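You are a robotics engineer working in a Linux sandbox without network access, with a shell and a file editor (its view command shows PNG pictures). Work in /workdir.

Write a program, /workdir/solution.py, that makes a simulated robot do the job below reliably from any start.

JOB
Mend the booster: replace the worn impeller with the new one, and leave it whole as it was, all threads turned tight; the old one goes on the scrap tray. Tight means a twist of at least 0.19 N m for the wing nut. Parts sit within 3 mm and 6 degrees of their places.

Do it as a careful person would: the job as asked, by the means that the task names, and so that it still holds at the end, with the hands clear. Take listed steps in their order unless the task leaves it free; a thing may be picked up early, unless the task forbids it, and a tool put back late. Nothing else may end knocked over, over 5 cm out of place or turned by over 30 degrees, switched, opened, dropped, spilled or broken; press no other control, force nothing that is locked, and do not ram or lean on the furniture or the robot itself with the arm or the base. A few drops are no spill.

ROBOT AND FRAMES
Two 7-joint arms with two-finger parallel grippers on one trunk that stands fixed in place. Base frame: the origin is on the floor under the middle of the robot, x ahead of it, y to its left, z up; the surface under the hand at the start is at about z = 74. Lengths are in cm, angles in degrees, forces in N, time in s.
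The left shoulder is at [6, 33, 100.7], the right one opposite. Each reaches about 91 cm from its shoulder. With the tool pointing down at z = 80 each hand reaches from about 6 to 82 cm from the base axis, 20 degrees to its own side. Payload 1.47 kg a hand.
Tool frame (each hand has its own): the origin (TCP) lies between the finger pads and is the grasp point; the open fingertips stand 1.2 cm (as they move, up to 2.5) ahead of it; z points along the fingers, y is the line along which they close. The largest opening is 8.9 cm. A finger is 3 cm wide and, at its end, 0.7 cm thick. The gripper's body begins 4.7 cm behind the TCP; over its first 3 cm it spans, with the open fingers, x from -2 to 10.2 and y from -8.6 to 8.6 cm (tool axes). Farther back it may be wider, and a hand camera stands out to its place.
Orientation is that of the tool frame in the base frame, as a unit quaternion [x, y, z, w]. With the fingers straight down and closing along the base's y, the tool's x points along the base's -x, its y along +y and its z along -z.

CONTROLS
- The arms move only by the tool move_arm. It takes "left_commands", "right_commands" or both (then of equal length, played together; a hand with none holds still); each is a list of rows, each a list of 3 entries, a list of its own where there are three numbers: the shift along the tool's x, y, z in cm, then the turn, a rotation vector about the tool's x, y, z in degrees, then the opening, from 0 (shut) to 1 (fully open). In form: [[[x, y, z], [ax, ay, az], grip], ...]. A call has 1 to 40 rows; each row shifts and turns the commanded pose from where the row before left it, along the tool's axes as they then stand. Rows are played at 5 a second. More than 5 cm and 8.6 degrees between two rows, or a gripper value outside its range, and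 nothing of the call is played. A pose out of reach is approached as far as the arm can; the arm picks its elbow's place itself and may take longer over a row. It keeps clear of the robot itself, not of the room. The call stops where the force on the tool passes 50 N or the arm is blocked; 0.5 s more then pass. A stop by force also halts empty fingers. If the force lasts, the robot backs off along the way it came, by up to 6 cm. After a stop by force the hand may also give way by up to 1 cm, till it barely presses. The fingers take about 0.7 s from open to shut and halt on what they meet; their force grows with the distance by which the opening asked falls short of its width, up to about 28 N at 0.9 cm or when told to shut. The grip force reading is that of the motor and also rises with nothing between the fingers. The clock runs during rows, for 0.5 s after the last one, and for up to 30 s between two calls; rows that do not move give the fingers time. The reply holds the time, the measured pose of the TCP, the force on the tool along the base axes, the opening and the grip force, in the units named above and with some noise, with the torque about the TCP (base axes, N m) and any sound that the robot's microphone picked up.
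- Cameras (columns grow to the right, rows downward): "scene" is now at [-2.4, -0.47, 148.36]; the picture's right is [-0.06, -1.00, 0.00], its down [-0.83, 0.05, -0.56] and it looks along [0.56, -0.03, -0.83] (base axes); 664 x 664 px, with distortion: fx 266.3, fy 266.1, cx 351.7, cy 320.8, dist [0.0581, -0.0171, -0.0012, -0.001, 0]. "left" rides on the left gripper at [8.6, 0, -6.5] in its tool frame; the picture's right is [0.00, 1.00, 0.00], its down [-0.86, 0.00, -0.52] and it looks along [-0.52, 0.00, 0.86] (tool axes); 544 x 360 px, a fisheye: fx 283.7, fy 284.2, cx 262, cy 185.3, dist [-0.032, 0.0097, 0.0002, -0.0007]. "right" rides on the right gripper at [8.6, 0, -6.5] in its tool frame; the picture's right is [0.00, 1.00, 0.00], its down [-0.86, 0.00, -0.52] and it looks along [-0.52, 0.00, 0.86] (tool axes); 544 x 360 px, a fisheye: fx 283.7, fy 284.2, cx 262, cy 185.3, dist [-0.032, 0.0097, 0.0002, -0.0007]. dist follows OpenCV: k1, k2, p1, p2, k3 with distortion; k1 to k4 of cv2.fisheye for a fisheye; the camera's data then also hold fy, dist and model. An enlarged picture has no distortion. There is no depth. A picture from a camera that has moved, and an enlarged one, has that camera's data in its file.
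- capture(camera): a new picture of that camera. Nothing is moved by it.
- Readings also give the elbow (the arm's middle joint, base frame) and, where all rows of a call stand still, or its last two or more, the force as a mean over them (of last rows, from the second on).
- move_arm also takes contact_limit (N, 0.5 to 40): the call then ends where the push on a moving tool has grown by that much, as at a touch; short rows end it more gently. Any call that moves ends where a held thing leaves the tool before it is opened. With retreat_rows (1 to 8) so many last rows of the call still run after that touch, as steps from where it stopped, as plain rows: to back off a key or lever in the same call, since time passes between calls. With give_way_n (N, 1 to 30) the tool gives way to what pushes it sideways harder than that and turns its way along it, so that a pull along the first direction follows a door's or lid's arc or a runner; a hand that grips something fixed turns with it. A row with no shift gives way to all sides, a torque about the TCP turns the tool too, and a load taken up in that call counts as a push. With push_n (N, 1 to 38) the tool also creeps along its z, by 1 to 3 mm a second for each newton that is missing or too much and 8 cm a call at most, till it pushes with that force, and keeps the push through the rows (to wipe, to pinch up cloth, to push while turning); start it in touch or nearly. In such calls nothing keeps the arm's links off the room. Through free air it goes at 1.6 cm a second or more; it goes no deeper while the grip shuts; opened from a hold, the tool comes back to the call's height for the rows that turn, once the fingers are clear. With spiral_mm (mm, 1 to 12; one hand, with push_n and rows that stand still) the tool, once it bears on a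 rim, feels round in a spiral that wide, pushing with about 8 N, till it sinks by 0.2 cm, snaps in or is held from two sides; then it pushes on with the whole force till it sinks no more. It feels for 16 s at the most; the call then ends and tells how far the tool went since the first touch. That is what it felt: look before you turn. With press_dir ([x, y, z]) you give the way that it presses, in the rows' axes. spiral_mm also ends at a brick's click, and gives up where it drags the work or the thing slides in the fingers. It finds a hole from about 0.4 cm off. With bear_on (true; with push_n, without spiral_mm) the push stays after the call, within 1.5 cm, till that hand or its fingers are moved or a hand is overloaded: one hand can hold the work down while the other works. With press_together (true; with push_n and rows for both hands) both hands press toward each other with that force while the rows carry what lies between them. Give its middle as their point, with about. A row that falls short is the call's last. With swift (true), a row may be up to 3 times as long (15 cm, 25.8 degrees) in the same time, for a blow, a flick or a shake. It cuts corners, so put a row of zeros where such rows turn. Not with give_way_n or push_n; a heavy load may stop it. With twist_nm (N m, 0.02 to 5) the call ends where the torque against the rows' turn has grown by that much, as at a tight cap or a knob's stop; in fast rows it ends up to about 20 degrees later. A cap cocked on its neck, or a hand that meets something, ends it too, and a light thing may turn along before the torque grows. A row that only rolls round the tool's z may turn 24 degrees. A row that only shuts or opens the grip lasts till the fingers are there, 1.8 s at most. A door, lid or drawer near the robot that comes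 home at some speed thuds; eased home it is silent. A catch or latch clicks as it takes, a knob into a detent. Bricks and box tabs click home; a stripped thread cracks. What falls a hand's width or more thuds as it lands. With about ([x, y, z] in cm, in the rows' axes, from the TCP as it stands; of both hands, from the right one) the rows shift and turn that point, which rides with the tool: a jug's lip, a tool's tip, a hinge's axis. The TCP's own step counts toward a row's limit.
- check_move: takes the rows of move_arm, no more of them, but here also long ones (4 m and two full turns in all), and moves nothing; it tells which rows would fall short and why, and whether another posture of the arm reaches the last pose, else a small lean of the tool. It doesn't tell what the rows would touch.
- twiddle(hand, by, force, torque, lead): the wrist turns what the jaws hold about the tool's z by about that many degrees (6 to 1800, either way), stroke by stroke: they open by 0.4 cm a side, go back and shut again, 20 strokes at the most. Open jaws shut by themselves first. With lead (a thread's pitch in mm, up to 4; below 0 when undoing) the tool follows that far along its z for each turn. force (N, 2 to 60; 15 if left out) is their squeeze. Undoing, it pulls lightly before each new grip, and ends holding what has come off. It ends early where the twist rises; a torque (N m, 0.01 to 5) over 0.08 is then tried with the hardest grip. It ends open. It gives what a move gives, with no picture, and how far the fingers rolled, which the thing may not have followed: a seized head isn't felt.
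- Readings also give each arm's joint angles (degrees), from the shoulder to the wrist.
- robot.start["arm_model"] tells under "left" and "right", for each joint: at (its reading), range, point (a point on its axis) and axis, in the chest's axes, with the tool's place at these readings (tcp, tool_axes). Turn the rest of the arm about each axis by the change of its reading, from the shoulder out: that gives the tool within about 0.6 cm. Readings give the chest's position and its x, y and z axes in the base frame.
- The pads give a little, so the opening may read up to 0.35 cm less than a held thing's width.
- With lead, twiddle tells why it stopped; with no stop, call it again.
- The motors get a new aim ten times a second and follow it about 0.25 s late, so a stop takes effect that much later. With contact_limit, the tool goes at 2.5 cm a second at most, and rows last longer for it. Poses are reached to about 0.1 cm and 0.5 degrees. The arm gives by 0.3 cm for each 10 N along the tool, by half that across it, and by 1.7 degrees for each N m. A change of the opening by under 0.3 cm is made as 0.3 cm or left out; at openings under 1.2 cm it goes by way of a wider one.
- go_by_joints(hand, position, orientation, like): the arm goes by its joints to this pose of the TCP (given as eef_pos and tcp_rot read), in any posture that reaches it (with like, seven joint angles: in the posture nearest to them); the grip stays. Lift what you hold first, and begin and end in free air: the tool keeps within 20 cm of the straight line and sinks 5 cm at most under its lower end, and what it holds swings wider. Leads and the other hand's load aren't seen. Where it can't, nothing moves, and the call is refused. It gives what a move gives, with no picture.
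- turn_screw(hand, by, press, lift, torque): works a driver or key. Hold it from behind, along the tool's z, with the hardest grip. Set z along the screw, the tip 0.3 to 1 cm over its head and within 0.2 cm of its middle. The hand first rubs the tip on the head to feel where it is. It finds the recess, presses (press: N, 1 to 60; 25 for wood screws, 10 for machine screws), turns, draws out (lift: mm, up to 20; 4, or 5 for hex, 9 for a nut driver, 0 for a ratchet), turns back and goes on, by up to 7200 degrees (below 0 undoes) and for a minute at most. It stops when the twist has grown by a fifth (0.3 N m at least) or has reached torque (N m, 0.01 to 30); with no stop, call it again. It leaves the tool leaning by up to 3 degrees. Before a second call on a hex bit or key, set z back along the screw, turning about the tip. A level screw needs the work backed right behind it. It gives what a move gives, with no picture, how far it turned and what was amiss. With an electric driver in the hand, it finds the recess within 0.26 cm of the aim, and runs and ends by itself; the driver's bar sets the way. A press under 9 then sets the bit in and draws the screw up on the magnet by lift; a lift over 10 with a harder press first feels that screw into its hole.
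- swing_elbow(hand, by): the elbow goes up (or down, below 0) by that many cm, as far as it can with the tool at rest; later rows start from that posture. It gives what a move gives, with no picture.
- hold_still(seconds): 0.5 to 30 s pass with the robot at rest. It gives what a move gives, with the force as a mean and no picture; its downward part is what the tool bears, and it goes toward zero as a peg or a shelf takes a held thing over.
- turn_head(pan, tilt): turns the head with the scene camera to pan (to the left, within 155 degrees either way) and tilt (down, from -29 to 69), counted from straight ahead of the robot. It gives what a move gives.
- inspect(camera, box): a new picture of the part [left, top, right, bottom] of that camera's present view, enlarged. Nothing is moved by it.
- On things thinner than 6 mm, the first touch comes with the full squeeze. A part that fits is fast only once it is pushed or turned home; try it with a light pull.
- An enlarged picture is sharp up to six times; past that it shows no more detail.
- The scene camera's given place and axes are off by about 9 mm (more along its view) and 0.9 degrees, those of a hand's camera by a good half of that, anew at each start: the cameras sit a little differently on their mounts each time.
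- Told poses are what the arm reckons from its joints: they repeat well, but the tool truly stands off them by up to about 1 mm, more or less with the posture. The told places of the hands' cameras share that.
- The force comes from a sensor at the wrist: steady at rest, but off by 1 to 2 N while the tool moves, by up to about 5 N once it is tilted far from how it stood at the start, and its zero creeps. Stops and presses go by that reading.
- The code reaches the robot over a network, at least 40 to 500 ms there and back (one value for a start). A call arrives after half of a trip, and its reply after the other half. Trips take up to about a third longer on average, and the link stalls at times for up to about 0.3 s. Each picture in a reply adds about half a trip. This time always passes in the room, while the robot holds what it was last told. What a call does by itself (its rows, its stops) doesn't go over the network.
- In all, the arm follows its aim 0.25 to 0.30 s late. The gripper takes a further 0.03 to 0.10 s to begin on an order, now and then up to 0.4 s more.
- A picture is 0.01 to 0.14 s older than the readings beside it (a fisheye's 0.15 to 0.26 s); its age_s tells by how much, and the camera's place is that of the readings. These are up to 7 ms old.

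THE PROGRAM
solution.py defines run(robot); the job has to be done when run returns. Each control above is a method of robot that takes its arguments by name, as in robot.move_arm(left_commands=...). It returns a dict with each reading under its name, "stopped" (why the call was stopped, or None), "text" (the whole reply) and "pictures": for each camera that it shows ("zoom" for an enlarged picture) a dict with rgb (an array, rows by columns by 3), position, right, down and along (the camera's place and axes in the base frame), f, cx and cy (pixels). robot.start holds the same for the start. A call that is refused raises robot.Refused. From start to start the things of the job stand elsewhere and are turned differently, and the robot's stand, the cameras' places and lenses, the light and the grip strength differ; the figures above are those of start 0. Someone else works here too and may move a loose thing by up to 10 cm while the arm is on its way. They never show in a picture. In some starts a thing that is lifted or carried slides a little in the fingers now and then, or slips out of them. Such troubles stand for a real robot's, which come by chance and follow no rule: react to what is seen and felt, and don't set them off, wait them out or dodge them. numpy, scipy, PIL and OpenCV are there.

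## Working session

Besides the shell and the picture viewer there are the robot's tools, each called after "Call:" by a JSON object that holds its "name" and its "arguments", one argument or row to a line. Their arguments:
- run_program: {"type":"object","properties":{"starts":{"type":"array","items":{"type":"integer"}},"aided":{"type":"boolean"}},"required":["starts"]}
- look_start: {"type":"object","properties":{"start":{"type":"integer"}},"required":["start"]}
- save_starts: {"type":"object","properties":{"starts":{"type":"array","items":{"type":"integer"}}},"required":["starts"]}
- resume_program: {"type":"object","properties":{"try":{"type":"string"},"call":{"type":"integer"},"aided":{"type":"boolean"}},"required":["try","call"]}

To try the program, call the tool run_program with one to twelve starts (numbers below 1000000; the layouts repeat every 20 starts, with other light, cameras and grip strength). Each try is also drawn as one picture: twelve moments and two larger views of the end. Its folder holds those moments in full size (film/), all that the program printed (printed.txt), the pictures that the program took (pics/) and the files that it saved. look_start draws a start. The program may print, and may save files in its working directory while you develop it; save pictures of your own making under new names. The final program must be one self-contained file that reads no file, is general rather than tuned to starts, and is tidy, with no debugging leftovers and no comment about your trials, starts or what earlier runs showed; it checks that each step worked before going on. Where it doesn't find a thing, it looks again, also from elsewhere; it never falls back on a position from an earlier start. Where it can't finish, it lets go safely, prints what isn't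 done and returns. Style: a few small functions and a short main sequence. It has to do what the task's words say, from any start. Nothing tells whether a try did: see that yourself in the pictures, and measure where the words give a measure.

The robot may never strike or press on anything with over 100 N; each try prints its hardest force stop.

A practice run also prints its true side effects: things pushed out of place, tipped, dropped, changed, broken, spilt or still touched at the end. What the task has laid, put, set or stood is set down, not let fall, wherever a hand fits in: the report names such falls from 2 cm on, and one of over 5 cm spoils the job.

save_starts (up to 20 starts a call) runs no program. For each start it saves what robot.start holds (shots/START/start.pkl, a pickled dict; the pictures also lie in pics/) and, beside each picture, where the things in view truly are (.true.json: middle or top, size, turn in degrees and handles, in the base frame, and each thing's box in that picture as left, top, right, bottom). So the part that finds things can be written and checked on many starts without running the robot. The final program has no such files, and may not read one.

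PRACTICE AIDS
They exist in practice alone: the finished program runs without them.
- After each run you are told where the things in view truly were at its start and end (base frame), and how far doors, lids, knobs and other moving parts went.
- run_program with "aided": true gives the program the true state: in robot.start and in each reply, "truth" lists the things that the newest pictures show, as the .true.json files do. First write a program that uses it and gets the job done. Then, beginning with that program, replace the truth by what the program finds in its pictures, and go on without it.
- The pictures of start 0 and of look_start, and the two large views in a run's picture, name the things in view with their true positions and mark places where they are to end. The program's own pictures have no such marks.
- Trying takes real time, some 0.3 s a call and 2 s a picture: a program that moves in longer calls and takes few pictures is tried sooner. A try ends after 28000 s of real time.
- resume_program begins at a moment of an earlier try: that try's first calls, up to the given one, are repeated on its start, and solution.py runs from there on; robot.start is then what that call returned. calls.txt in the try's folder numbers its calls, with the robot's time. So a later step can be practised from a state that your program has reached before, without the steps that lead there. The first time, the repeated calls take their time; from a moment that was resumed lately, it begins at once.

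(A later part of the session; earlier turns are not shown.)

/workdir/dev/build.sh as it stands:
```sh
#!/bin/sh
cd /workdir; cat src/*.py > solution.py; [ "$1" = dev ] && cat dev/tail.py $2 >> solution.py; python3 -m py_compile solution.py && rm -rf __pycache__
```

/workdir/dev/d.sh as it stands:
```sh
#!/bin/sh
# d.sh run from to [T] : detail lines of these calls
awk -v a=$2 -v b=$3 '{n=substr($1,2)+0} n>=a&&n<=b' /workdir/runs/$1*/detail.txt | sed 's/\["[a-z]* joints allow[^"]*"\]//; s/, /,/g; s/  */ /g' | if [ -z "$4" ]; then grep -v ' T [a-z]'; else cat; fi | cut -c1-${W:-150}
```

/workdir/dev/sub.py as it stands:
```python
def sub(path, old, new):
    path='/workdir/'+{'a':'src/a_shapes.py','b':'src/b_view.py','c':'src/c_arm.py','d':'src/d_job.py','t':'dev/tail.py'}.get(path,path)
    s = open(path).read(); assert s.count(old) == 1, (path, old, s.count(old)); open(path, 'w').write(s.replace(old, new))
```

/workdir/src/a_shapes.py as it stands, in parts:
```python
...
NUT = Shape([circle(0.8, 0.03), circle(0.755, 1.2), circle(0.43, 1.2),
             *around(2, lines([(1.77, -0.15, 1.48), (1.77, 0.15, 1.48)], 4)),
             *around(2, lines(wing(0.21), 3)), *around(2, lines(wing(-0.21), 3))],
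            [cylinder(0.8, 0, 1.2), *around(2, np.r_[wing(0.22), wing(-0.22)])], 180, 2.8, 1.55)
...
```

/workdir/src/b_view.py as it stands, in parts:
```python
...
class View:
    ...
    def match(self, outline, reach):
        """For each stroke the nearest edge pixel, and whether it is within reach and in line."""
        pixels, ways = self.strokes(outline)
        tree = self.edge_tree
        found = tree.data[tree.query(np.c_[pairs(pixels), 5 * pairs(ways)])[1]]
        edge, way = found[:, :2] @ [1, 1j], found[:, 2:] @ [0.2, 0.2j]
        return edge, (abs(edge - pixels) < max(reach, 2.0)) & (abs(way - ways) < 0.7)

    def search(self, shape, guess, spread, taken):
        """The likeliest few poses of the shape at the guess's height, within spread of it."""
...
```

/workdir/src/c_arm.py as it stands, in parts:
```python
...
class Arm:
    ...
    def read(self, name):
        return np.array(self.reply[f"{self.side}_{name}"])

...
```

```bash
cd /workdir; for r in "56 70" "96 120" "144 162"; do W=175 dev/d.sh 024 $r T | grep -v -E "T (worn|casing|diff|new|scrap|spares|pump)" | sed 's/ J7.*\[.stopped/ STOP/'; done
```

```text
[56 308s] find STUD pic 15 1.00 [45.86,-26.3,90.4] [0.0,-0.0] h-6.3 d [0.07,-0.02,-0.0] [0.0,-0.0,0.0]
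[56 308s] -> [45.86,-26.3,90.05] [0.0,-0.0] h-6.3
[56 308s] lower wall 167
[57 310s] r 9 [45.91,-26.29,94.64] [-0.0,0.1] h-6.4 F [0.2,-0.7,-1.0] T [0.12,0.03,0.0] w 1.6 27.7 J7 42.1 
[57 310s] T wing nut [45.8,-26.3,92.8] 83.0 0 91.8
[58 314s] r 18 {'contact_limit': 2.5} [45.93,-26.33,92.89] [-0.0,0.1] h-6.5 F [1.4,-2.2,-0.4] T [0.11,0.01,0.0] w 1.6 28.0 STOP in row 14 (right hand): the force 
[58 314s] T wing nut [45.8,-26.3,91.1] 83.0 0 90.0
[59 315s] r 1 [45.93,-26.33,92.89] [-0.0,0.1] h-6.4 F [-0.3,-2.1,2.4] T [0.09,0.03,-0.01] w 1.6 27.7 J7 42.2 
[60 316s] r 1 [45.93,-26.32,92.89] [-0.0,0.1] h-6.4 F [-2.3,-3.0,6.8] T [0.07,0.07,-0.01] w 1.6 28.0 J7 42.2 
[61 316s] r 1 [45.93,-26.33,92.89] [-0.0,0.1] h-6.4 F [0.5,-1.4,0.0] T [0.1,0.01,0.0] w 1.6 27.4 J7 42.2 
[61 316s] catch_thread wall 183
[62 318s] r 7 {'twist_nm': 0.15} [45.82,-26.35,92.85] [-0.2,-0.3] h-140.6 F [-3.8,-3.5,3.2] T [0.08,0.08,0.01] w 1.6 27.8 J7 161.1 
[62 318s] T wing nut [45.8,-26.3,91.0] -51.0 0 90.0
[63 319s] r 1 [45.81,-26.35,92.85] [-0.1,-0.2] h-140.5 F [1.1,-0.5,-3.3] T [0.09,0.07,-0.02] w 1.6 28.1 J7 161.2 
[64 320s] r 1 [45.81,-26.35,92.85] [-0.1,-0.2] h-140.5 F [-0.5,-3.1,-0.8] T [0.07,0.1,0.0] w 1.6 27.8 J7 161.2 
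[64 320s] screw_tight wall 195
[65 321s] r 1 {'twist_nm': 0.12} [45.81,-26.34,92.85] [-0.1,-0.3] h-145.4 F [-0.9,-3.5,-1.0] T [0.09,0.01,0.02] w 1.6 27.7 J7 166.0 
[65 321s] T wing nut [45.8,-26.3,91.0] -56.0 0 90.0
[66 324s] r 12 [45.81,-26.3,94.06] [0.3,-0.2] h34.8 F [-0.3,-0.6,-0.9] T [0.1,-0.03,0.0] w 4.49 0.0 J7 8.7 
[67 326s] r 1 [45.82,-26.33,94.06] [-0.0,0.0] h34.7 F [-0.2,-0.5,-0.8] T [0.06,-0.04,0.02] w 0.41 25.9 J7 8.8 
[67 326s] T wing nut [45.8,-26.3,91.0] -55.0 0 90.0
[68 327s] r 5 {'twist_nm': 0.12} [45.84,-26.27,94.02] [0.2,-0.0] h-80.6 F [0.0,0.3,-0.6] T [0.2,-0.06,-0.01] w 0.41 25.7 J7 107.3 
[68 327s] T wing nut [45.8,-26.3,91.0] -171.0 0 90.0
[69 330s] r 11 [45.85,-26.28,93.97] [-0.2,0.0] h99.5 F [0.1,-0.5,-0.7] T [0.08,0.01,-0.01] w 4.49 0.1 J7 -48.3 
[69 330s] T wing nut [45.8,-26.3,91.0] -170.0 0 90.0
[70 332s] r 1 [45.84,-26.28,93.95] [-0.2,0.0] h99.5 F [0.2,-0.6,-0.4] T [0.1,-0.01,-0.01] w 0.41 25.4 J7 -48.2 
[70 332s] T wing nut [45.8,-26.3,91.0] -171.0 0 90.0
[96 391s] r 11 [45.92,-26.3,93.44] [0.3,0.1] h99.2 F [-0.3,-0.6,-1.0] T [0.1,-0.04,0.0] w 4.49 0.1 J7 -48.1 
[96 391s] T wing nut [45.8,-26.3,90.4] 10.0 0 89.4
[97 393s] r 1 [45.87,-26.31,93.33] [0.4,0.0] h99.4 F [-1.9,-0.6,-1.1] T [0.08,-0.08,0.02] w 0.41 25.9 J7 -48.3 
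[98 396s] r 8 {'twist_nm': 0.12} [45.87,-26.36,93.27] [-0.1,0.2] h-80.5 F [-0.1,-1.4,-1.0] T [0.11,-0.05,-0.02] w 0.41 26.8 J7 106.9 
[98 396s] T wing nut [45.8,-26.3,90.4] -170.0 0 89.3
[99 400s] r 11 [45.87,-26.32,93.26] [-0.2,-0.1] h99.5 F [0.0,-0.5,-0.9] T [0.07,0.01,0.01] w 4.49 0.1 J7 -48.2 
[100 401s] r 1 [45.84,-26.32,93.25] [-0.1,-0.1] h99.5 F [-1.1,-0.7,-1.1] T [0.09,0.01,0.01] w 0.41 26.0 J7 -48.2 
[101 403s] r 8 {'twist_nm': 0.12} [45.88,-26.36,93.21] [0.2,-0.1] h-12.5 F [-0.2,-0.6,-0.6] T [0.12,0.02,-0.28] w 0.41 26.3 STOP in row 7 (right hand): the torque
[101 403s] T wing nut [45.8,-26.3,90.3] 77.0 0 89.3
[102 403s] r 1 [45.88,-26.36,93.21] [0.1,-0.1] h-15.3 F [-0.1,-1.1,-0.8] T [0.05,-0.06,0.34] w 0.44 25.8 J7 51.1 
[102 403s] T wing nut [45.8,-26.3,90.3] 75.0 0 89.3
[103 404s] r 1 [45.88,-26.36,93.21] [0.1,-0.1] h-19.5 F [0.1,-1.0,-1.2] T [0.06,-0.02,0.42] w 0.44 26.5 J7 54.5 
[103 404s] T wing nut [45.8,-26.3,90.3] 71.0 0 89.3
[104 406s] r 7 [45.87,-26.39,99.24] [0.1,-0.1] h-20.0 F [-0.2,-0.4,-0.9] T [0.06,-0.03,0.0] w 1.39 0.1 J7 54.8 
[105 406s] find NUT pic 16 0.91 [45.81,-26.33,89.3] [0.0,-0.0] h161.2 d [0.07,-0.05,0.0] [0.0,-0.0,0.6]
[105 406s] take_off right wing nut wall 385
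[105 406s] grasp right wing nut wall 385
[106 409s] r 8 [47.58,-19.89,106.01] [-0.2,0.0] h17.7 F [-0.2,-0.6,-1.4] T [0.1,-0.03,0.01] w 8.87 0.0 J7 23.5 
[107 409s] find COVER pic 17 0.83 [47.61,-19.95,88.5] [-0.0,0.0] h-15.8 d [-0.03,-0.02,-0.0] [-0.0,0.0,0.5]
[108 414s] r 8 [45.85,-26.36,98.1] [0.1,-0.1] h-18.2 F [0.0,-0.7,-1.1] T [0.11,0.0,0.01] w 2.48 0.1 J7 52.9 
[109 414s] find NUT pic 18 0.83 [45.83,-26.3,89.3] [0.0,-0.0] h161.5 d [0.01,-0.05,-0.0] [0.0,0.0,-0.2]
[110 418s] r 15 {'contact_limit': 6} [45.86,-26.29,92.17] [0.1,-0.1] h-18.2 F [0.0,-0.9,-1.0] T [0.15,0.01,0.0] w 2.48 0.0 J7 53.4 
[111 419s] r 1 [45.86,-26.29,92.18] [0.1,-0.1] h-18.2 F [0.0,-0.9,-0.8] T [0.13,0.01,0.0] w 1.6 28.1 J7 53.4 
[111 419s] -> 0.0
[112 420s] r 1 [45.86,-26.29,92.18] [0.1,-0.1] h-18.2 F [1.0,-0.4,-3.6] T [0.25,-0.02,0.01] w 1.6 27.8 J7 53.4 
[113 421s] r 1 [45.86,-26.29,92.18] [0.1,-0.1] h-18.2 F [-0.9,-1.2,-0.8] T [0.18,0.01,0.01] w 1.6 27.3 J7 53.4 
[113 421s] unscrew wall 407
[114 423s] r 6 {'twist_nm': 0.7} [45.89,-26.34,92.22] [-0.1,-0.1] h99.7 F [-1.8,-4.7,-0.6] T [0.16,0.02,0.02] w 1.51 27.8 J7 -48.4 
[114 423s] T wing nut [45.8,-26.3,90.4] 170.0 0 89.3
[115 426s] r 12 [45.79,-26.39,93.39] [0.0,0.2] h-80.3 F [-0.5,-0.6,-0.8] T [0.09,-0.08,0.0] w 4.52 0.0 J7 105.8 
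[116 428s] r 1 [45.84,-26.37,93.41] [0.1,0.2] h-80.3 F [1.9,0.2,-0.7] T [0.15,-0.09,0.02] w 0.41 26.0 J7 105.8 
[116 428s] T wing nut [49.5,-13.7,90.3] -106.0 0 89.3
[116 428s] T wing nut [45.8,-26.4,90.4] -170.0 0 89.3
[117 430s] r 8 {'twist_nm': 0.7} [45.81,-26.31,93.48] [0.2,-0.0] h100.0 F [1.2,2.7,-0.4] T [0.04,-0.09,-0.01] w 0.41 26.1 J7 -49.0 
[117 430s] T wing nut [45.8,-26.4,90.4] 10.0 0 89.4
[118 434s] r 11 [45.79,-26.32,93.43] [-0.1,-0.1] h-80.3 F [0.0,-0.3,-0.8] T [0.04,0.0,0.0] w 4.49 0.0 J7 106.8 
[119 435s] r 1 [45.81,-26.32,93.44] [-0.2,0.0] h-80.2 F [0.2,-0.5,-0.8] T [0.08,-0.05,0.0] w 0.41 25.3 J7 106.7 
[120 437s] r 8 {'twist_nm': 0.7} [45.81,-26.34,93.51] [-0.1,0.2] h99.8 F [-0.2,-1.4,-0.9] T [0.18,0.03,0.02] w 0.41 25.9 J7 -48.7 
[120 437s] T wing nut [45.8,-26.4,90.5] -170.0 0 89.5
[144 492s] r 8 {'twist_nm': 0.7} [45.79,-26.34,92.8] [-0.1,0.2] h99.3 F [-0.9,-0.4,-1.1] T [0.11,-0.04,0.02] w 1.6 27.9 J7 -47.9 
[144 492s] T wing nut [45.8,-26.4,91.0] -171.0 0 90.0
[145 496s] r 11 [45.76,-26.4,92.81] [-0.0,-0.2] h-80.8 F [-0.6,-0.4,-1.0] T [0.07,-0.09,0.0] w 4.49 0.0 J7 107.5 
[146 497s] r 1 [45.78,-26.4,92.81] [-0.0,-0.2] h-80.8 F [0.2,0.0,-0.8] T [0.01,-0.1,0.01] w 1.6 28.2 J7 107.6 
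[147 499s] r 8 {'twist_nm': 0.7} [45.78,-26.34,92.88] [-0.2,0.3] h99.5 F [-0.6,0.3,-0.4] T [0.09,0.01,0.02] w 1.6 27.4 J7 -48.0 
[147 499s] T wing nut [45.8,-26.4,91.1] 9.0 0 90.0
[148 500s] r 1 [45.78,-26.33,92.89] [-0.2,0.3] h99.4 F [0.6,0.2,-5.3] T [0.12,-0.04,0.02] w 1.6 27.9 J7 -47.9 
[149 501s] r 1 [45.78,-26.33,92.89] [-0.2,0.3] h99.3 F [-0.3,-0.4,-3.5] T [0.09,0.01,0.02] w 1.6 27.7 J7 -47.9 
[150 504s] r 11 [45.78,-26.36,92.89] [0.2,-0.0] h-80.8 F [-0.5,-0.4,-0.9] T [0.06,-0.07,0.01] w 4.49 0.1 J7 107.5 
[150 504s] T wing nut [45.8,-26.4,91.0] 9.0 0 90.0
[151 505s] r 1 [45.78,-26.34,92.89] [0.2,-0.0] h-80.6 F [-0.2,-0.4,-0.9] T [0.07,-0.05,0.01] w 1.6 28.0 J7 107.4 
[152 507s] r 8 {'twist_nm': 0.7} [45.75,-26.34,92.98] [-0.2,-0.1] h99.7 F [0.3,-1.5,-1.0] T [0.05,-0.08,0.01] w 1.6 28.4 J7 -48.2 
[152 507s] T wing nut [45.7,-26.3,91.2] -171.0 0 90.1
[153 508s] r 1 [45.75,-26.35,93.16] [-0.3,-0.2] h99.7 F [-0.7,-0.5,-1.1] T [0.08,-0.1,0.0] w 1.6 28.2 J7 -48.3 
[153 508s] T wing nut [45.7,-26.3,91.3] -171.0 0 90.3
[154 509s] r 1 [45.77,-26.37,93.37] [-0.3,-0.2] h99.5 F [-0.3,-0.7,-0.9] T [0.1,-0.05,0.0] w 1.6 27.6 J7 -48.3 
[154 509s] T wing nut [45.7,-26.3,91.5] -171.0 0 90.5
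[155 510s] r 1 [45.79,-26.38,93.67] [-0.3,-0.2] h99.7 F [-0.3,-0.3,-1.0] T [0.05,-0.04,0.0] w 1.6 28.9 J7 -48.4 
[155 510s] T wing nut [45.7,-26.4,91.8] -171.0 0 90.8
[156 510s] r 1 [45.78,-26.39,94.09] [-0.3,-0.2] h99.5 F [-0.6,-0.2,-0.8] T [0.03,-0.09,0.0] w 1.6 28.0 J7 -48.6 
[156 510s] T wing nut [45.7,-26.4,92.2] -171.0 0 91.2
[156 510s] -> 1.0
[156 510s] free_spot right wing nut wall 620
[157 510s] -> [48.5,-43.0,74.0] [0.0,0.0] h0.0
[158 516s] r 25 [48.45,-43.01,80.96] [0.3,-0.2] h-14.9 F [-0.7,-0.2,-1.0] T [0.03,-0.1,0.01] w 1.6 27.7 J7 37.3 
[158 516s] T wing nut [48.4,-43.0,79.1] 75.0 0 78.1
[158 516s] lower wall 628
[159 518s] r 6 [48.46,-43.02,79.11] [0.4,-0.1] h-14.9 F [-0.2,0.0,-0.9] T [0.01,-0.04,0.01] w 1.6 27.9 J7 38.6 
[159 518s] T wing nut [48.4,-43.0,77.3] 75.0 0 76.2
[160 522s] r 21 {'contact_limit': 2.5} [48.5,-43.03,76.86] [0.4,-0.1] h-14.9 F [-0.1,-0.4,-0.8] T [0.06,-0.02,0.0] w 1.6 27.5 STOP in row 18 (right hand): the for
[160 522s] T wing nut [48.5,-43.0,75.0] 75.0 0 74.0
[161 523s] r 1 [48.51,-43.03,76.86] [0.3,-0.2] h-14.9 F [-2.4,-0.5,4.3] T [0.03,-0.01,-0.01] w 1.6 27.2 J7 40.4 
[162 524s] r 1 [48.51,-43.03,76.86] [0.4,-0.1] h-14.9 F [-0.2,-0.4,-0.7] T [0.04,-0.03,0.0] w 1.6 28.4 J7 40.3 
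```

```bash
cd /workdir/dev && python3 - <<'E'
from sub import sub
sub('b','''        return (thin > 0) * -np.exp''','''        thin[0, 0] = 1  # even a bare table leaves something to match against
        return (thin > 0) * -np.exp''')
E
./build.sh dev; mkdir -p ../old/src_v4; cp ../src/*.py ../old/src_v4/
```

```text
(no output)
```

Call:
{"name": "run_program", "arguments": {
  "starts": [20,21,22,23,24,25,26,27,28,29,30,31],
  "aided": true
}}

```text
start 20: the program ran to its end; ended at 960 s after 401 calls; force stops 0; side effects: none; picture: runs/025_start20/film.png
truly, at the start (base frame, cm): booster pump middle [47.9, -20.0, 82.2], turned -106.0 degrees; new impeller middle [31.6, -32.9, 75.6], turned -86.0 degrees; casing cover middle [47.7, -19.9, 90.8], turned -106.0 degrees; wing nut middle [49.4, -13.6, 90.3], turned -106.0 degrees; wing nut middle [45.9, -26.3, 90.3], turned -106.0 degrees; scrap tray middle [38.9, 23.0, 75.1], turned -162.0 degrees; spares tray middle [31.6, -32.9, 74.7], turned -86.0 degrees; pump leaflet middle [71.6, -11.9, 87.3], turned -87.0 degrees
truly, at the end (base frame, cm): booster pump middle [47.8, -20.0, 82.2], turned -106.0 degrees; new impeller middle [47.6, -20.0, 88.0], turned 14.0 degrees; casing cover middle [47.6, -19.9, 90.8], turned -105.0 degrees; wing nut middle [49.4, -13.6, 90.3], turned -106.0 degrees; wing nut middle [45.8, -26.3, 90.3], turned -87.0 degrees; worn impeller middle [38.8, 23.1, 75.6], turned -90.0 degrees; scrap tray middle [38.9, 23.0, 75.1], turned -162.0 degrees; spares tray middle [31.6, -32.9, 74.7], turned -86.0 degrees
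Setback: the diffuser slipped out.
The booster is mended.
[166 420s] !! take_off the diffuser slipped out

start 21: the program ran to its end; ended at 746 s after 390 calls; force stops 0; side effects: none; picture: runs/025_start21/film.png
truly, at the start (base frame, cm): booster pump middle [47.3, -15.7, 82.2], turned -70.0 degrees; new impeller middle [44.7, -46.0, 75.6], turned -66.0 degrees; casing cover middle [47.1, -15.7, 90.8], turned -70.0 degrees; wing nut middle [44.9, -9.5, 90.3], turned -70.0 degrees; wing nut middle [49.4, -21.9, 90.3], turned -70.0 degrees; scrap tray middle [41.5, 19.4, 75.1], turned 126.0 degrees
truly, at the end (base frame, cm): booster pump middle [47.3, -15.7, 82.2], turned -70.0 degrees; new impeller middle [47.1, -15.8, 88.0], turned -10.0 degrees; casing cover middle [47.0, -15.8, 90.8], turned -70.0 degrees; wing nut middle [44.9, -9.6, 90.3], turned -68.0 degrees; wing nut middle [49.3, -22.0, 90.3], turned -71.0 degrees; worn impeller middle [41.6, 19.4, 75.6], turned -30.0 degrees; scrap tray middle [41.5, 19.4, 75.1], turned 126.0 degrees; spares tray middle [44.7, -46.0, 74.7], turned -66.0 degrees
The booster is mended.

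start 22: the program ran to its end; ended at 759 s after 385 calls; force stops 0; side effects: none; picture: runs/025_start22/film.png
truly, at the start (base frame, cm): booster pump middle [39.1, -28.8, 82.2], turned -74.0 degrees; new impeller middle [48.9, -49.0, 75.6], turned -119.0 degrees; casing cover middle [38.9, -28.8, 90.8], turned -74.0 degrees; wing nut middle [37.1, -22.5, 90.3], turned -74.0 degrees; wing nut middle [40.7, -35.2, 90.3], turned -74.0 degrees; scrap tray middle [38.4, 18.8, 75.1], turned -134.0 degrees; spares tray middle [48.9, -49.0, 74.7], turned -119.0 degrees; pump leaflet middle [72.4, -5.6, 87.3], turned -89.0 degrees
truly, at the end (base frame, cm): booster pump middle [39.1, -28.8, 82.2], turned -74.0 degrees; new impeller middle [38.9, -28.9, 88.0], turned -74.0 degrees; casing cover middle [38.8, -28.9, 90.8], turned -74.0 degrees; wing nut middle [37.1, -22.5, 90.3], turned -79.0 degrees; wing nut middle [40.7, -35.2, 90.3], turned -72.0 degrees; worn impeller middle [38.5, 18.5, 75.6], turned -29.0 degrees; scrap tray middle [38.4, 18.8, 75.1], turned -134.0 degrees; spares tray middle [48.9, -49.0, 74.7], turned -119.0 degrees
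The booster is mended.

start 23: the program ran to its end; ended at 782 s after 387 calls; force stops 0; side effects: none; picture: runs/025_start23/film.png
truly, at the start (base frame, cm): booster pump middle [39.1, -21.2, 82.2], turned -81.0 degrees; new impeller middle [42.6, -40.4, 75.6], turned -57.0 degrees; casing cover middle [38.9, -21.2, 90.8], turned -81.0 degrees; wing nut middle [37.9, -14.7, 90.3], turned -81.0 degrees; wing nut middle [40.0, -27.8, 90.3], turned -81.0 degrees; scrap tray middle [52.0, 17.2, 75.1], turned -176.0 degrees; spares tray middle [42.6, -40.4, 74.7], turned -57.0 degrees
truly, at the end (base frame, cm): booster pump middle [39.1, -21.2, 82.2], turned -81.0 degrees; new impeller middle [38.9, -21.2, 88.0], turned 40.0 degrees; casing cover middle [38.9, -21.3, 90.8], turned -81.0 degrees; wing nut middle [37.8, -14.7, 90.3], turned -78.0 degrees; wing nut middle [39.9, -27.8, 90.3], turned -79.0 degrees; worn impeller middle [52.0, 17.1, 75.6], turned -45.0 degrees; scrap tray middle [52.0, 17.2, 75.1], turned -176.0 degrees; spares tray middle [42.7, -40.4, 74.7], turned -56.0 degrees
The booster is mended.

start 24: the program ran to its end; ended at 887 s after 427 calls; force stops 0; side effects: none; picture: runs/025_start24/film.png
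truly, at the start (base frame, cm): booster pump middle [40.2, -19.3, 82.2], turned -100.0 degrees; new impeller middle [45.7, -41.3, 75.6], turned -65.0 degrees; casing cover middle [40.0, -19.2, 90.8], turned -100.0 degrees; wing nut middle [41.2, -12.7, 90.3], turned -100.0 degrees; wing nut middle [38.9, -25.7, 90.3], turned -100.0 degrees; scrap tray middle [40.7, 23.3, 75.1], turned 36.0 degrees; spares tray middle [45.7, -41.3, 74.7], turned -65.0 degrees
truly, at the end (base frame, cm): booster pump middle [40.2, -19.2, 82.2], turned -99.0 degrees; new impeller middle [40.0, -19.2, 88.0], turned 21.0 degrees; casing cover middle [40.0, -19.2, 90.8], turned -99.0 degrees; wing nut middle [41.0, -12.7, 90.3], turned -109.0 degrees; wing nut middle [38.9, -25.7, 90.3], turned 79.0 degrees; worn impeller middle [40.7, 23.4, 75.6], turned -91.0 degrees; scrap tray middle [40.7, 23.3, 75.1], turned 36.0 degrees; spares tray middle [45.7, -41.3, 74.7], turned -65.0 degrees
Setback: the right wing nut slipped out.
Setback: something keeps the jaws from the right wing nut.
Setback: the worn impeller slipped out.
The booster is mended.
[68 161s] !! take_off the right wing nut slipped out
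[79 184s] !! grasp something keeps the jaws from the right wing nut
[79 184s] !! take_off something keeps the jaws from the right wing nut
[215 459s] !! scrap the worn impeller slipped out

start 25: the program ran to its end; ended at 1026 s after 472 calls; force stops 0; side effects: none; picture: runs/025_start25/film.png
truly, at the start (base frame, cm): booster pump middle [50.0, -27.1, 82.2], turned -92.0 degrees; new impeller middle [38.5, -52.3, 75.6], turned -68.0 degrees; casing cover middle [49.8, -27.1, 90.8], turned -92.0 degrees; wing nut middle [50.0, -20.5, 90.3], turned -92.0 degrees; wing nut middle [49.6, -33.7, 90.3], turned -92.0 degrees; scrap tray middle [51.0, 14.0, 75.1], turned -139.0 degrees; spares tray middle [38.5, -52.3, 74.7], turned -68.0 degrees
truly, at the end (base frame, cm): booster pump middle [50.0, -27.1, 82.2], turned -92.0 degrees; new impeller middle [49.8, -27.1, 88.0], turned -32.0 degrees; casing cover middle [49.7, -27.0, 90.8], turned -92.0 degrees; wing nut middle [50.0, -20.5, 90.3], turned -90.0 degrees; wing nut middle [49.5, -33.7, 90.3], turned -92.0 degrees; worn impeller middle [51.0, 14.0, 75.6], turned -45.0 degrees; scrap tray middle [51.0, 14.0, 75.1], turned -139.0 degrees; spares tray middle [38.5, -52.3, 74.7], turned -68.0 degrees
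Setback: the cover slipped out.
Setback: the cover slipped out.
The booster is mended.
[148 329s] !! take_off the cover slipped out
[338 743s] !! line_up the cover slipped out
[338 743s] !! put_on the cover slipped out

start 26: the program ran to its end; ended at 913 s after 397 calls; force stops 0; side effects: none; picture: runs/025_start26/film.png
truly, at the start (base frame, cm): booster pump middle [45.7, -28.1, 82.2], turned -84.0 degrees; new impeller middle [41.9, -49.9, 75.6], turned -83.0 degrees; casing cover middle [45.5, -28.2, 90.8], turned -84.0 degrees; wing nut middle [44.8, -21.6, 90.3], turned -84.0 degrees; wing nut middle [46.2, -34.7, 90.3], turned -84.0 degrees; scrap tray middle [45.9, 21.4, 75.1], turned -178.0 degrees; spares tray middle [41.9, -49.9, 74.7], turned -83.0 degrees
truly, at the end (base frame, cm): booster pump middle [45.6, -28.1, 82.2], turned -84.0 degrees; new impeller middle [45.4, -28.1, 88.0], turned -23.0 degrees; casing cover middle [45.4, -28.1, 90.8], turned -84.0 degrees; wing nut middle [44.7, -21.6, 90.3], turned -117.0 degrees; wing nut middle [46.1, -34.7, 90.3], turned -97.0 degrees; worn impeller middle [46.0, 21.5, 75.6], turned -29.0 degrees; scrap tray middle [45.9, 21.4, 75.1], turned -178.0 degrees; spares tray middle [41.9, -49.9, 74.7], turned -83.0 degrees
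Setback: the jaws missed the left wing nut.
The booster is mended.
[335 766s] !! grasp the jaws missed the left wing nut
[335 766s] !! put_on the jaws missed the left wing nut

start 27: the program ran to its end; ended at 818 s after 415 calls; force stops 0; side effects: none; picture: runs/025_start27/film.png
truly, at the start (base frame, cm): booster pump middle [44.0, -22.1, 82.2], turned -89.0 degrees; new impeller middle [50.1, -42.5, 75.6], turned -61.0 degrees; casing cover middle [43.8, -22.1, 90.8], turned -89.0 degrees; wing nut middle [43.7, -15.5, 90.3], turned -89.0 degrees; wing nut middle [43.9, -28.7, 90.3], turned -89.0 degrees; scrap tray middle [44.9, 29.7, 75.1], turned -10.0 degrees
truly, at the end (base frame, cm): booster pump middle [44.0, -22.0, 82.2], turned -90.0 degrees; casing cover middle [43.9, -22.0, 90.8], turned -90.0 degrees; wing nut middle [43.7, -15.4, 90.3], turned -87.0 degrees; wing nut middle [43.8, -28.6, 90.3], turned -81.0 degrees; worn impeller middle [44.8, 29.5, 75.6], turned 90.0 degrees; scrap tray middle [44.9, 29.7, 75.1], turned -10.0 degrees; spares tray middle [50.0, -42.6, 74.7], turned -61.0 degrees
The booster is mended.

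start 28: the program ran to its end; ended at 819 s after 389 calls; force stops 0; side effects: none; picture: runs/025_start28/film.png
truly, at the start (base frame, cm): booster pump middle [47.9, -24.3, 82.2], turned -74.0 degrees; new impeller middle [51.1, -45.9, 75.6], turned -87.0 degrees; casing cover middle [47.7, -24.3, 90.8], turned -74.0 degrees; wing nut middle [45.8, -18.0, 90.3], turned -74.0 degrees; wing nut middle [49.5, -30.7, 90.3], turned -74.0 degrees; scrap tray middle [48.3, 20.4, 75.1], turned 15.0 degrees; pump leaflet middle [79.7, -4.2, 87.3], turned -104.0 degrees; spares tray middle [51.1, -45.9, 74.7], turned -87.0 degrees
truly, at the end (base frame, cm): booster pump middle [47.9, -24.2, 82.2], turned -72.0 degrees; new impeller middle [47.7, -24.3, 88.0], turned -72.0 degrees; casing cover middle [47.7, -24.3, 90.8], turned -72.0 degrees; wing nut middle [45.7, -18.0, 90.3], turned -73.0 degrees; wing nut middle [49.7, -30.6, 90.3], turned -74.0 degrees; worn impeller middle [48.2, 20.5, 75.6], turned -44.0 degrees; scrap tray middle [48.3, 20.4, 75.1], turned 15.0 degrees; spares tray middle [51.1, -45.9, 74.7], turned -87.0 degrees
The booster is mended.

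start 29: the program ran to its end; ended at 847 s after 420 calls; force stops 0; side effects: none; picture: runs/025_start29/film.png
truly, at the start (base frame, cm): booster pump middle [56.2, -25.2, 82.2], turned -81.0 degrees; new impeller middle [53.5, -45.2, 75.6], turned -94.0 degrees; casing cover middle [56.0, -25.2, 90.8], turned -81.0 degrees; wing nut middle [54.9, -18.7, 90.3], turned -81.0 degrees; wing nut middle [57.1, -31.8, 90.3], turned -81.0 degrees; scrap tray middle [55.9, 24.5, 75.1], turned -37.0 degrees; spares tray middle [53.5, -45.2, 74.7], turned -94.0 degrees
truly, at the end (base frame, cm): booster pump middle [56.1, -25.1, 82.2], turned -80.0 degrees; new impeller middle [55.9, -25.2, 88.0], turned -79.0 degrees; casing cover middle [56.0, -25.1, 90.8], turned -80.0 degrees; wing nut middle [54.8, -18.7, 90.3], turned -75.0 degrees; wing nut middle [57.1, -31.7, 90.3], turned -72.0 degrees; worn impeller middle [55.7, 24.7, 75.6], turned -105.0 degrees; scrap tray middle [55.9, 24.5, 75.1], turned -37.0 degrees
The booster is mended.

start 30: the program ran to its end; ended at 909 s after 478 calls; force stops 0; side effects: none; picture: runs/025_start30/film.png
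truly, at the start (base frame, cm): booster pump middle [43.8, -10.5, 82.2], turned -87.0 degrees; new impeller middle [32.2, -28.5, 75.6], turned -70.0 degrees; casing cover middle [43.6, -10.5, 90.8], turned -87.0 degrees; wing nut middle [43.3, -3.9, 90.3], turned -87.0 degrees; wing nut middle [43.9, -17.1, 90.3], turned -87.0 degrees; scrap tray middle [43.5, 33.2, 75.1], turned -58.0 degrees; spares tray middle [32.2, -28.5, 74.7], turned -70.0 degrees
truly, at the end (base frame, cm): booster pump middle [43.8, -10.5, 82.2], turned -87.0 degrees; new impeller middle [43.6, -10.5, 88.0], turned -27.0 degrees; casing cover middle [43.6, -10.6, 90.8], turned -87.0 degrees; wing nut middle [43.2, -3.9, 90.3], turned -87.0 degrees; wing nut middle [43.9, -17.1, 90.3], turned -91.0 degrees; worn impeller middle [43.8, 33.2, 75.6], turned -31.0 degrees; scrap tray middle [43.5, 33.2, 75.1], turned -58.0 degrees; spares tray middle [32.3, -28.5, 74.7], turned -70.0 degrees
Setback: the new impeller does not come to rest where it should.
Setback: the right wing nut slipped out.
The booster is mended.
[253 498s] !! lower the new impeller does not come to rest where it should
[253 498s] !! put_on the new impeller does not come to rest where it should
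[357 669s] !! line_up the right wing nut slipped out
[357 669s] !! put_on the right wing nut slipped out

start 31: the program ran to its end; ended at 1046 s after 427 calls; force stops 0; side effects: none; picture: runs/025_start31/film.png
truly, at the start (base frame, cm): booster pump middle [55.9, -21.1, 82.2], turned -93.0 degrees; new impeller middle [36.6, -27.8, 75.6], turned -70.0 degrees; casing cover middle [55.7, -21.1, 90.8], turned -93.0 degrees; wing nut middle [56.0, -14.5, 90.3], turned -93.0 degrees; wing nut middle [55.4, -27.7, 90.3], turned -93.0 degrees; scrap tray middle [52.1, 23.4, 75.1], turned 113.0 degrees; spares tray middle [36.6, -27.8, 74.7], turned -70.0 degrees
truly, at the end (base frame, cm): booster pump middle [55.8, -21.1, 82.2], turned -92.0 degrees; new impeller middle [55.6, -21.1, 88.0], turned 29.0 degrees; casing cover middle [55.6, -21.1, 90.8], turned -92.0 degrees; wing nut middle [55.8, -14.5, 90.3], turned -92.0 degrees; wing nut middle [55.4, -27.7, 90.3], turned -92.0 degrees; worn impeller middle [52.0, 23.2, 75.6], turned -44.0 degrees; scrap tray middle [52.1, 23.4, 75.1], turned 113.0 degrees; spares tray middle [36.6, -27.8, 74.7], turned -70.0 degrees
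Setback: the jaws missed the worn impeller.
The booster is mended.
[213 546s] !! grasp the jaws missed the worn impeller
[213 546s] !! scrap the jaws missed the worn impeller
```

```bash
cd /workdir; cat > dev/tight.py <<'E'
import sys,glob,re
for run in sys.argv[1:]:
  for d in sorted(glob.glob(f'/workdir/runs/{run}*')):
    L=open(d+'/detail.txt').read().split('\n'); on=False; out=[]
    for l in L:
        if 'screw_tight' in l: on=True; out=[]
        m=re.match(r'\[(\d+) (\d+)s\]\s+r (\d+) (\{.*?\})? ?\[(.*?)\] \[(.*?)\] h(\S+) F \[(.*?)\] T \[(.*?)\] w (\S+)',l)
        if on and m: out.append((int(m[1]),m[3],float(m[7]),eval(m[9])[2],'stopped' in l,float(m[10]),eval(m[8])))
        if on and 'find NUT' in l:
            on=False; k=[i for i,o in enumerate(out) if o[4]]
            print(d[-7:],out[k[0]][0],len(k),' '.join(f"{o[2]:.0f}:{o[3]:.2f}" for o in out[k[0]:]),'w',out[-2][5],'seen',re.search(r'h(\S+)',l)[1])
E
python3 dev/tight.py 025 | cut -c1-230
```

```text
start20 338 1 10:-0.18 7:0.30 3:0.36 2:-0.01 w 0.45 seen -177.8
start20 396 1 -9:-0.17 -12:0.30 -16:0.36 -17:-0.03 w 0.45 seen 164.1
start21 330 1 25:-0.21 22:0.32 18:0.39 17:-0.01 w 0.44 seen -162.1
start21 386 1 24:-0.24 21:0.41 20:-0.01 w 0.44 seen -158.3
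start22 320 1 28:-0.13 25:0.24 21:0.29 18:0.41 17:0.01 w 0.44 seen -162.3
start22 379 1 21:-0.20 18:0.32 14:0.38 10:0.52 9:0.01 w 0.44 seen -169.9
start23 325 1 17:-0.23 14:0.30 10:0.39 10:0.00 w 0.44 seen -169.3
start23 382 1 19:-0.22 16:0.31 12:0.45 11:-0.01 w 0.44 seen -167.6
start24 365 1 -5:-0.24 -8:0.32 -12:0.45 -12:0.01 w 0.43 seen 168.7
start24 422 1 -13:-0.27 -16:0.37 -20:0.40 -20:0.01 w 0.43 seen 161.3
start25 413 1 1:-0.17 -2:0.38 -3:-0.01 w 0.44 seen 178.2
start25 468 1 3:-0.26 -0:0.36 -1:-0.01 w 0.44 seen -179.5
start26 324 1 2:-0.25 -0:0.39 -4:0.40 -8:0.49 -9:0.02 w 0.44 seen 172.0
start26 393 1 -24:-0.26 -27:0.40 -28:0.02 w 0.44 seen 153.5
start27 352 1 19:-0.21 16:0.28 12:0.35 8:0.40 8:0.00 w 0.43 seen -171.2
start27 411 1 5:-0.27 2:0.38 2:0.00 w 0.43 seen -176.9
start28 327 1 22:-0.26 19:0.35 15:0.41 14:0.00 w 0.43 seen -165.0
start28 384 1 24:-0.21 21:0.34 17:0.42 16:0.01 w 0.43 seen -162.5
start29 354 1 24:-0.15 21:0.27 17:0.41 17:0.00 w 0.44 seen -162.9
start29 414 1 25:-0.22 21:0.34 18:0.36 14:0.46 13:0.01 w 0.44 seen -165.8
start30 415 1 8:-0.15 6:0.31 2:0.37 -2:0.44 -3:0.03 w 0.44 seen 178.1
start30 473 1 9:-0.14 6:0.36 2:0.43 2:0.00 w 0.44 seen -176.4
start31 365 1 3:-0.15 0:0.34 -3:0.39 -4:0.00 w 0.45 seen 176.9
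start31 422 1 4:-0.26 1:0.31 -3:0.42 -3:0.01 w 0.45 seen 177.5
```

```bash
cd /workdir; W=150 dev/d.sh 025_start30 222 253 T | grep -v -E "T (worn|casing|diff|wing|scrap|spares|pump)" | sed 's/ J7.*\[.stopped.*/ STOP/; s/ w 2.*//' | head -60
```

```text
[222 457s] l 10 [43.72,33.32,106.02] [-0.1,-0.3] h0.5 F [-0.5,-0.1,-0.2] T [0.01,-0.07,-0.01]
[223 457s] find IMPELLER pic 36 1.00 [43.82,33.12,74.4] [0.0,0.0] h59.2 d [-0.08,-0.07,-0.0] [0.0,0.0,-0.9]
[224 459s] l 3 [43.72,33.31,106.01] [-0.1,-0.3] h0.5 F [-0.3,0.1,-0.3] T [-0.01,-0.05,-0.01]
[225 459s] put_on new impeller wall 797
[226 462s] l 9 [29.98,46.26,114.03] [-0.1,0.0] h28.8 F [-0.3,-0.2,0.2] T [0.04,-0.04,-0.01]
[226 462s] grasp new impeller wall 799
[227 464s] r 9 [32.26,-28.47,105.99] [-0.2,-0.1] h9.6 F [-0.4,0.3,0.4] T [-0.06,-0.04,0.0] w 8.88 0.0 J7 -0.9 
[228 464s] find IMPELLER pic 38 0.98 [32.26,-28.56,74.4] [0.0,0.0] h20.1 d [-0.02,-0.01,-0.0] [0.0,0.0,1.7]
[229 468s] r 14 [32.2,-28.55,83.9] [-0.1,0.1] h-40.1 F [-0.3,0.1,0.3] T [-0.01,-0.02,0.01]
[230 468s] find IMPELLER pic 39 0.94 [32.34,-28.56,74.4] [0.0,0.0] h19.9 d [0.08,-0.03,-0.0] [0.0,0.0,-0.2]
[231 473s] r 15 {'contact_limit': 6} [32.4,-28.5,77.92] [-0.1,0.1] h-40.1 F [-0.2,0.2,0.4] T [-0.03,-0.01,0.01]
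[232 474s] r 1 [32.4,-28.49,77.92] [-0.1,0.2] h-40.1 F [0.0,0.3,0.3] T [-0.01,0.01,0.0]
[232 474s] T new impeller [32.3,-28.4,75.6] -70.0 0 74.4
[232 474s] -> 0.0
[232 474s] line_up new impeller wall 810
[233 478s] r 19 [42.65,-10.5,96.83] [-0.1,0.2] h2.7 F [-0.4,0.4,-1.0] T [-0.06,-0.05,0.0]
[233 478s] T new impeller [42.5,-10.5,94.5] -27.0 0 93.3
[234 478s] best IMPELLER pic 40 0.97 [42.56,-10.54,93.29] [0.3,0.4] h62.9 d [0.01,0.11,-0.02] [0.3,0.4,0.2]
[235 478s] find PUMP pic 41 0.89 [43.74,-10.7,73.85] [-0.8,-0.6] h3.3 d [0.15,-0.17,-0.15] [-0.8,-0.6,0.7]
[235 478s] -> [43.74,-10.7,86.8] [0.0,0.0] h63.3
[235 478s] lower wall 821
[236 482s] r 7 [43.86,-10.69,93.88] [0.4,-0.4] h3.2 F [-0.4,0.6,-1.1] T [-0.1,-0.04,0.0]
[236 482s] T new impeller [43.8,-10.7,91.5] -27.0 1 90.3
[237 485s] r 29 {'contact_limit': 2.5} [43.89,-10.69,92.56] [0.4,-0.4] h3.2 F [-0.4,0.4,0.2] T [-0.07,-0.03,0.0]
[237 485s] T new impeller [43.8,-10.7,90.2] -27.0 1 89.0
[238 486s] r 1 [43.89,-10.69,92.56] [0.4,-0.4] h3.2 F [-1.1,0.0,2.5] T [-0.08,0.0,0.01]
[239 487s] r 1 [43.88,-10.69,92.57] [0.4,-0.5] h3.2 F [-0.3,-0.3,5.6] T [-0.11,0.01,0.01]
[240 487s] r 1 [43.92,-10.67,92.56] [0.4,-0.4] h3.3 F [-3.3,-1.3,10.2] T [-0.15,0.15,0.02]
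[240 487s] T new impeller [43.8,-10.6,90.2] -27.0 1 89.0
[241 488s] r 1 [43.91,-10.67,92.56] [0.6,-0.5] h3.3 F [-3.3,-0.5,12.8] T [-0.12,0.14,0.02]
[242 489s] r 1 [43.92,-10.67,92.56] [0.4,-0.6] h3.2 F [-2.7,-0.2,15.7] T [-0.18,0.13,0.01]
[243 490s] r 1 [43.94,-10.66,92.53] [0.3,-0.7] h3.2 F [-1.5,-1.0,16.7] T [-0.07,0.09,0.02]
[243 490s] T new impeller [43.9,-10.6,90.2] -27.0 1 88.9
[244 490s] r 1 [43.97,-10.69,92.5] [0.3,-0.7] h3.2 F [-2.8,-1.9,20.2] T [-0.08,0.14,0.03]
[244 490s] T new impeller [43.9,-10.6,90.2] -27.0 2 88.9
[245 491s] r 1 [43.98,-10.69,92.49] [0.4,-0.7] h3.3 F [-3.5,-0.7,22.0] T [-0.06,0.22,0.02]
[246 492s] r 1 [44.0,-10.72,92.49] [0.7,-0.4] h2.7 F [-2.9,-1.6,25.3] T [-0.1,0.22,0.02]
[247 493s] r 1 [43.99,-10.7,92.49] [0.6,-0.7] h3.3 F [-2.8,-1.6,28.2] T [-0.12,0.25,0.02]
[248 494s] r 1 [44.0,-10.7,92.48] [0.5,-0.8] h3.3 F [-3.9,-0.9,31.4] T [-0.12,0.31,0.01]
[249 494s] r 1 [44.0,-10.71,92.49] [0.7,-0.9] h3.3 F [-3.0,-1.2,32.9] T [-0.11,0.3,0.01]
[250 495s] r 1 [44.02,-10.7,92.48] [0.7,-0.6] h3.3 F [-2.2,-1.3,35.3] T [-0.13,0.24,0.02]
[251 496s] r 1 [44.02,-10.69,92.48] [0.7,-0.6] h3.3 F [-3.9,-2.3,39.2] T [-0.15,0.32,0.01]
[252 498s] r 6 [43.92,-10.71,92.48] [0.4,-0.5] h3.2 F [0.1,0.1,0.7] T [-0.05,-0.06,0.01]
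[252 498s] T new impeller [43.8,-10.7,90.2] -27.0 2 88.9
[253 498s] best IMPELLER pic 42 0.99 [43.89,-10.7,88.98] [2.2,0.4] h63.5 d [0.02,-0.01,0.05] [2.2,0.8,0.1]
[253 498s] !! lower the new impeller does not come to rest where it should
[253 498s] !! put_on the new impeller does not come to rest where it should
[253 498s] recover wall 851
```

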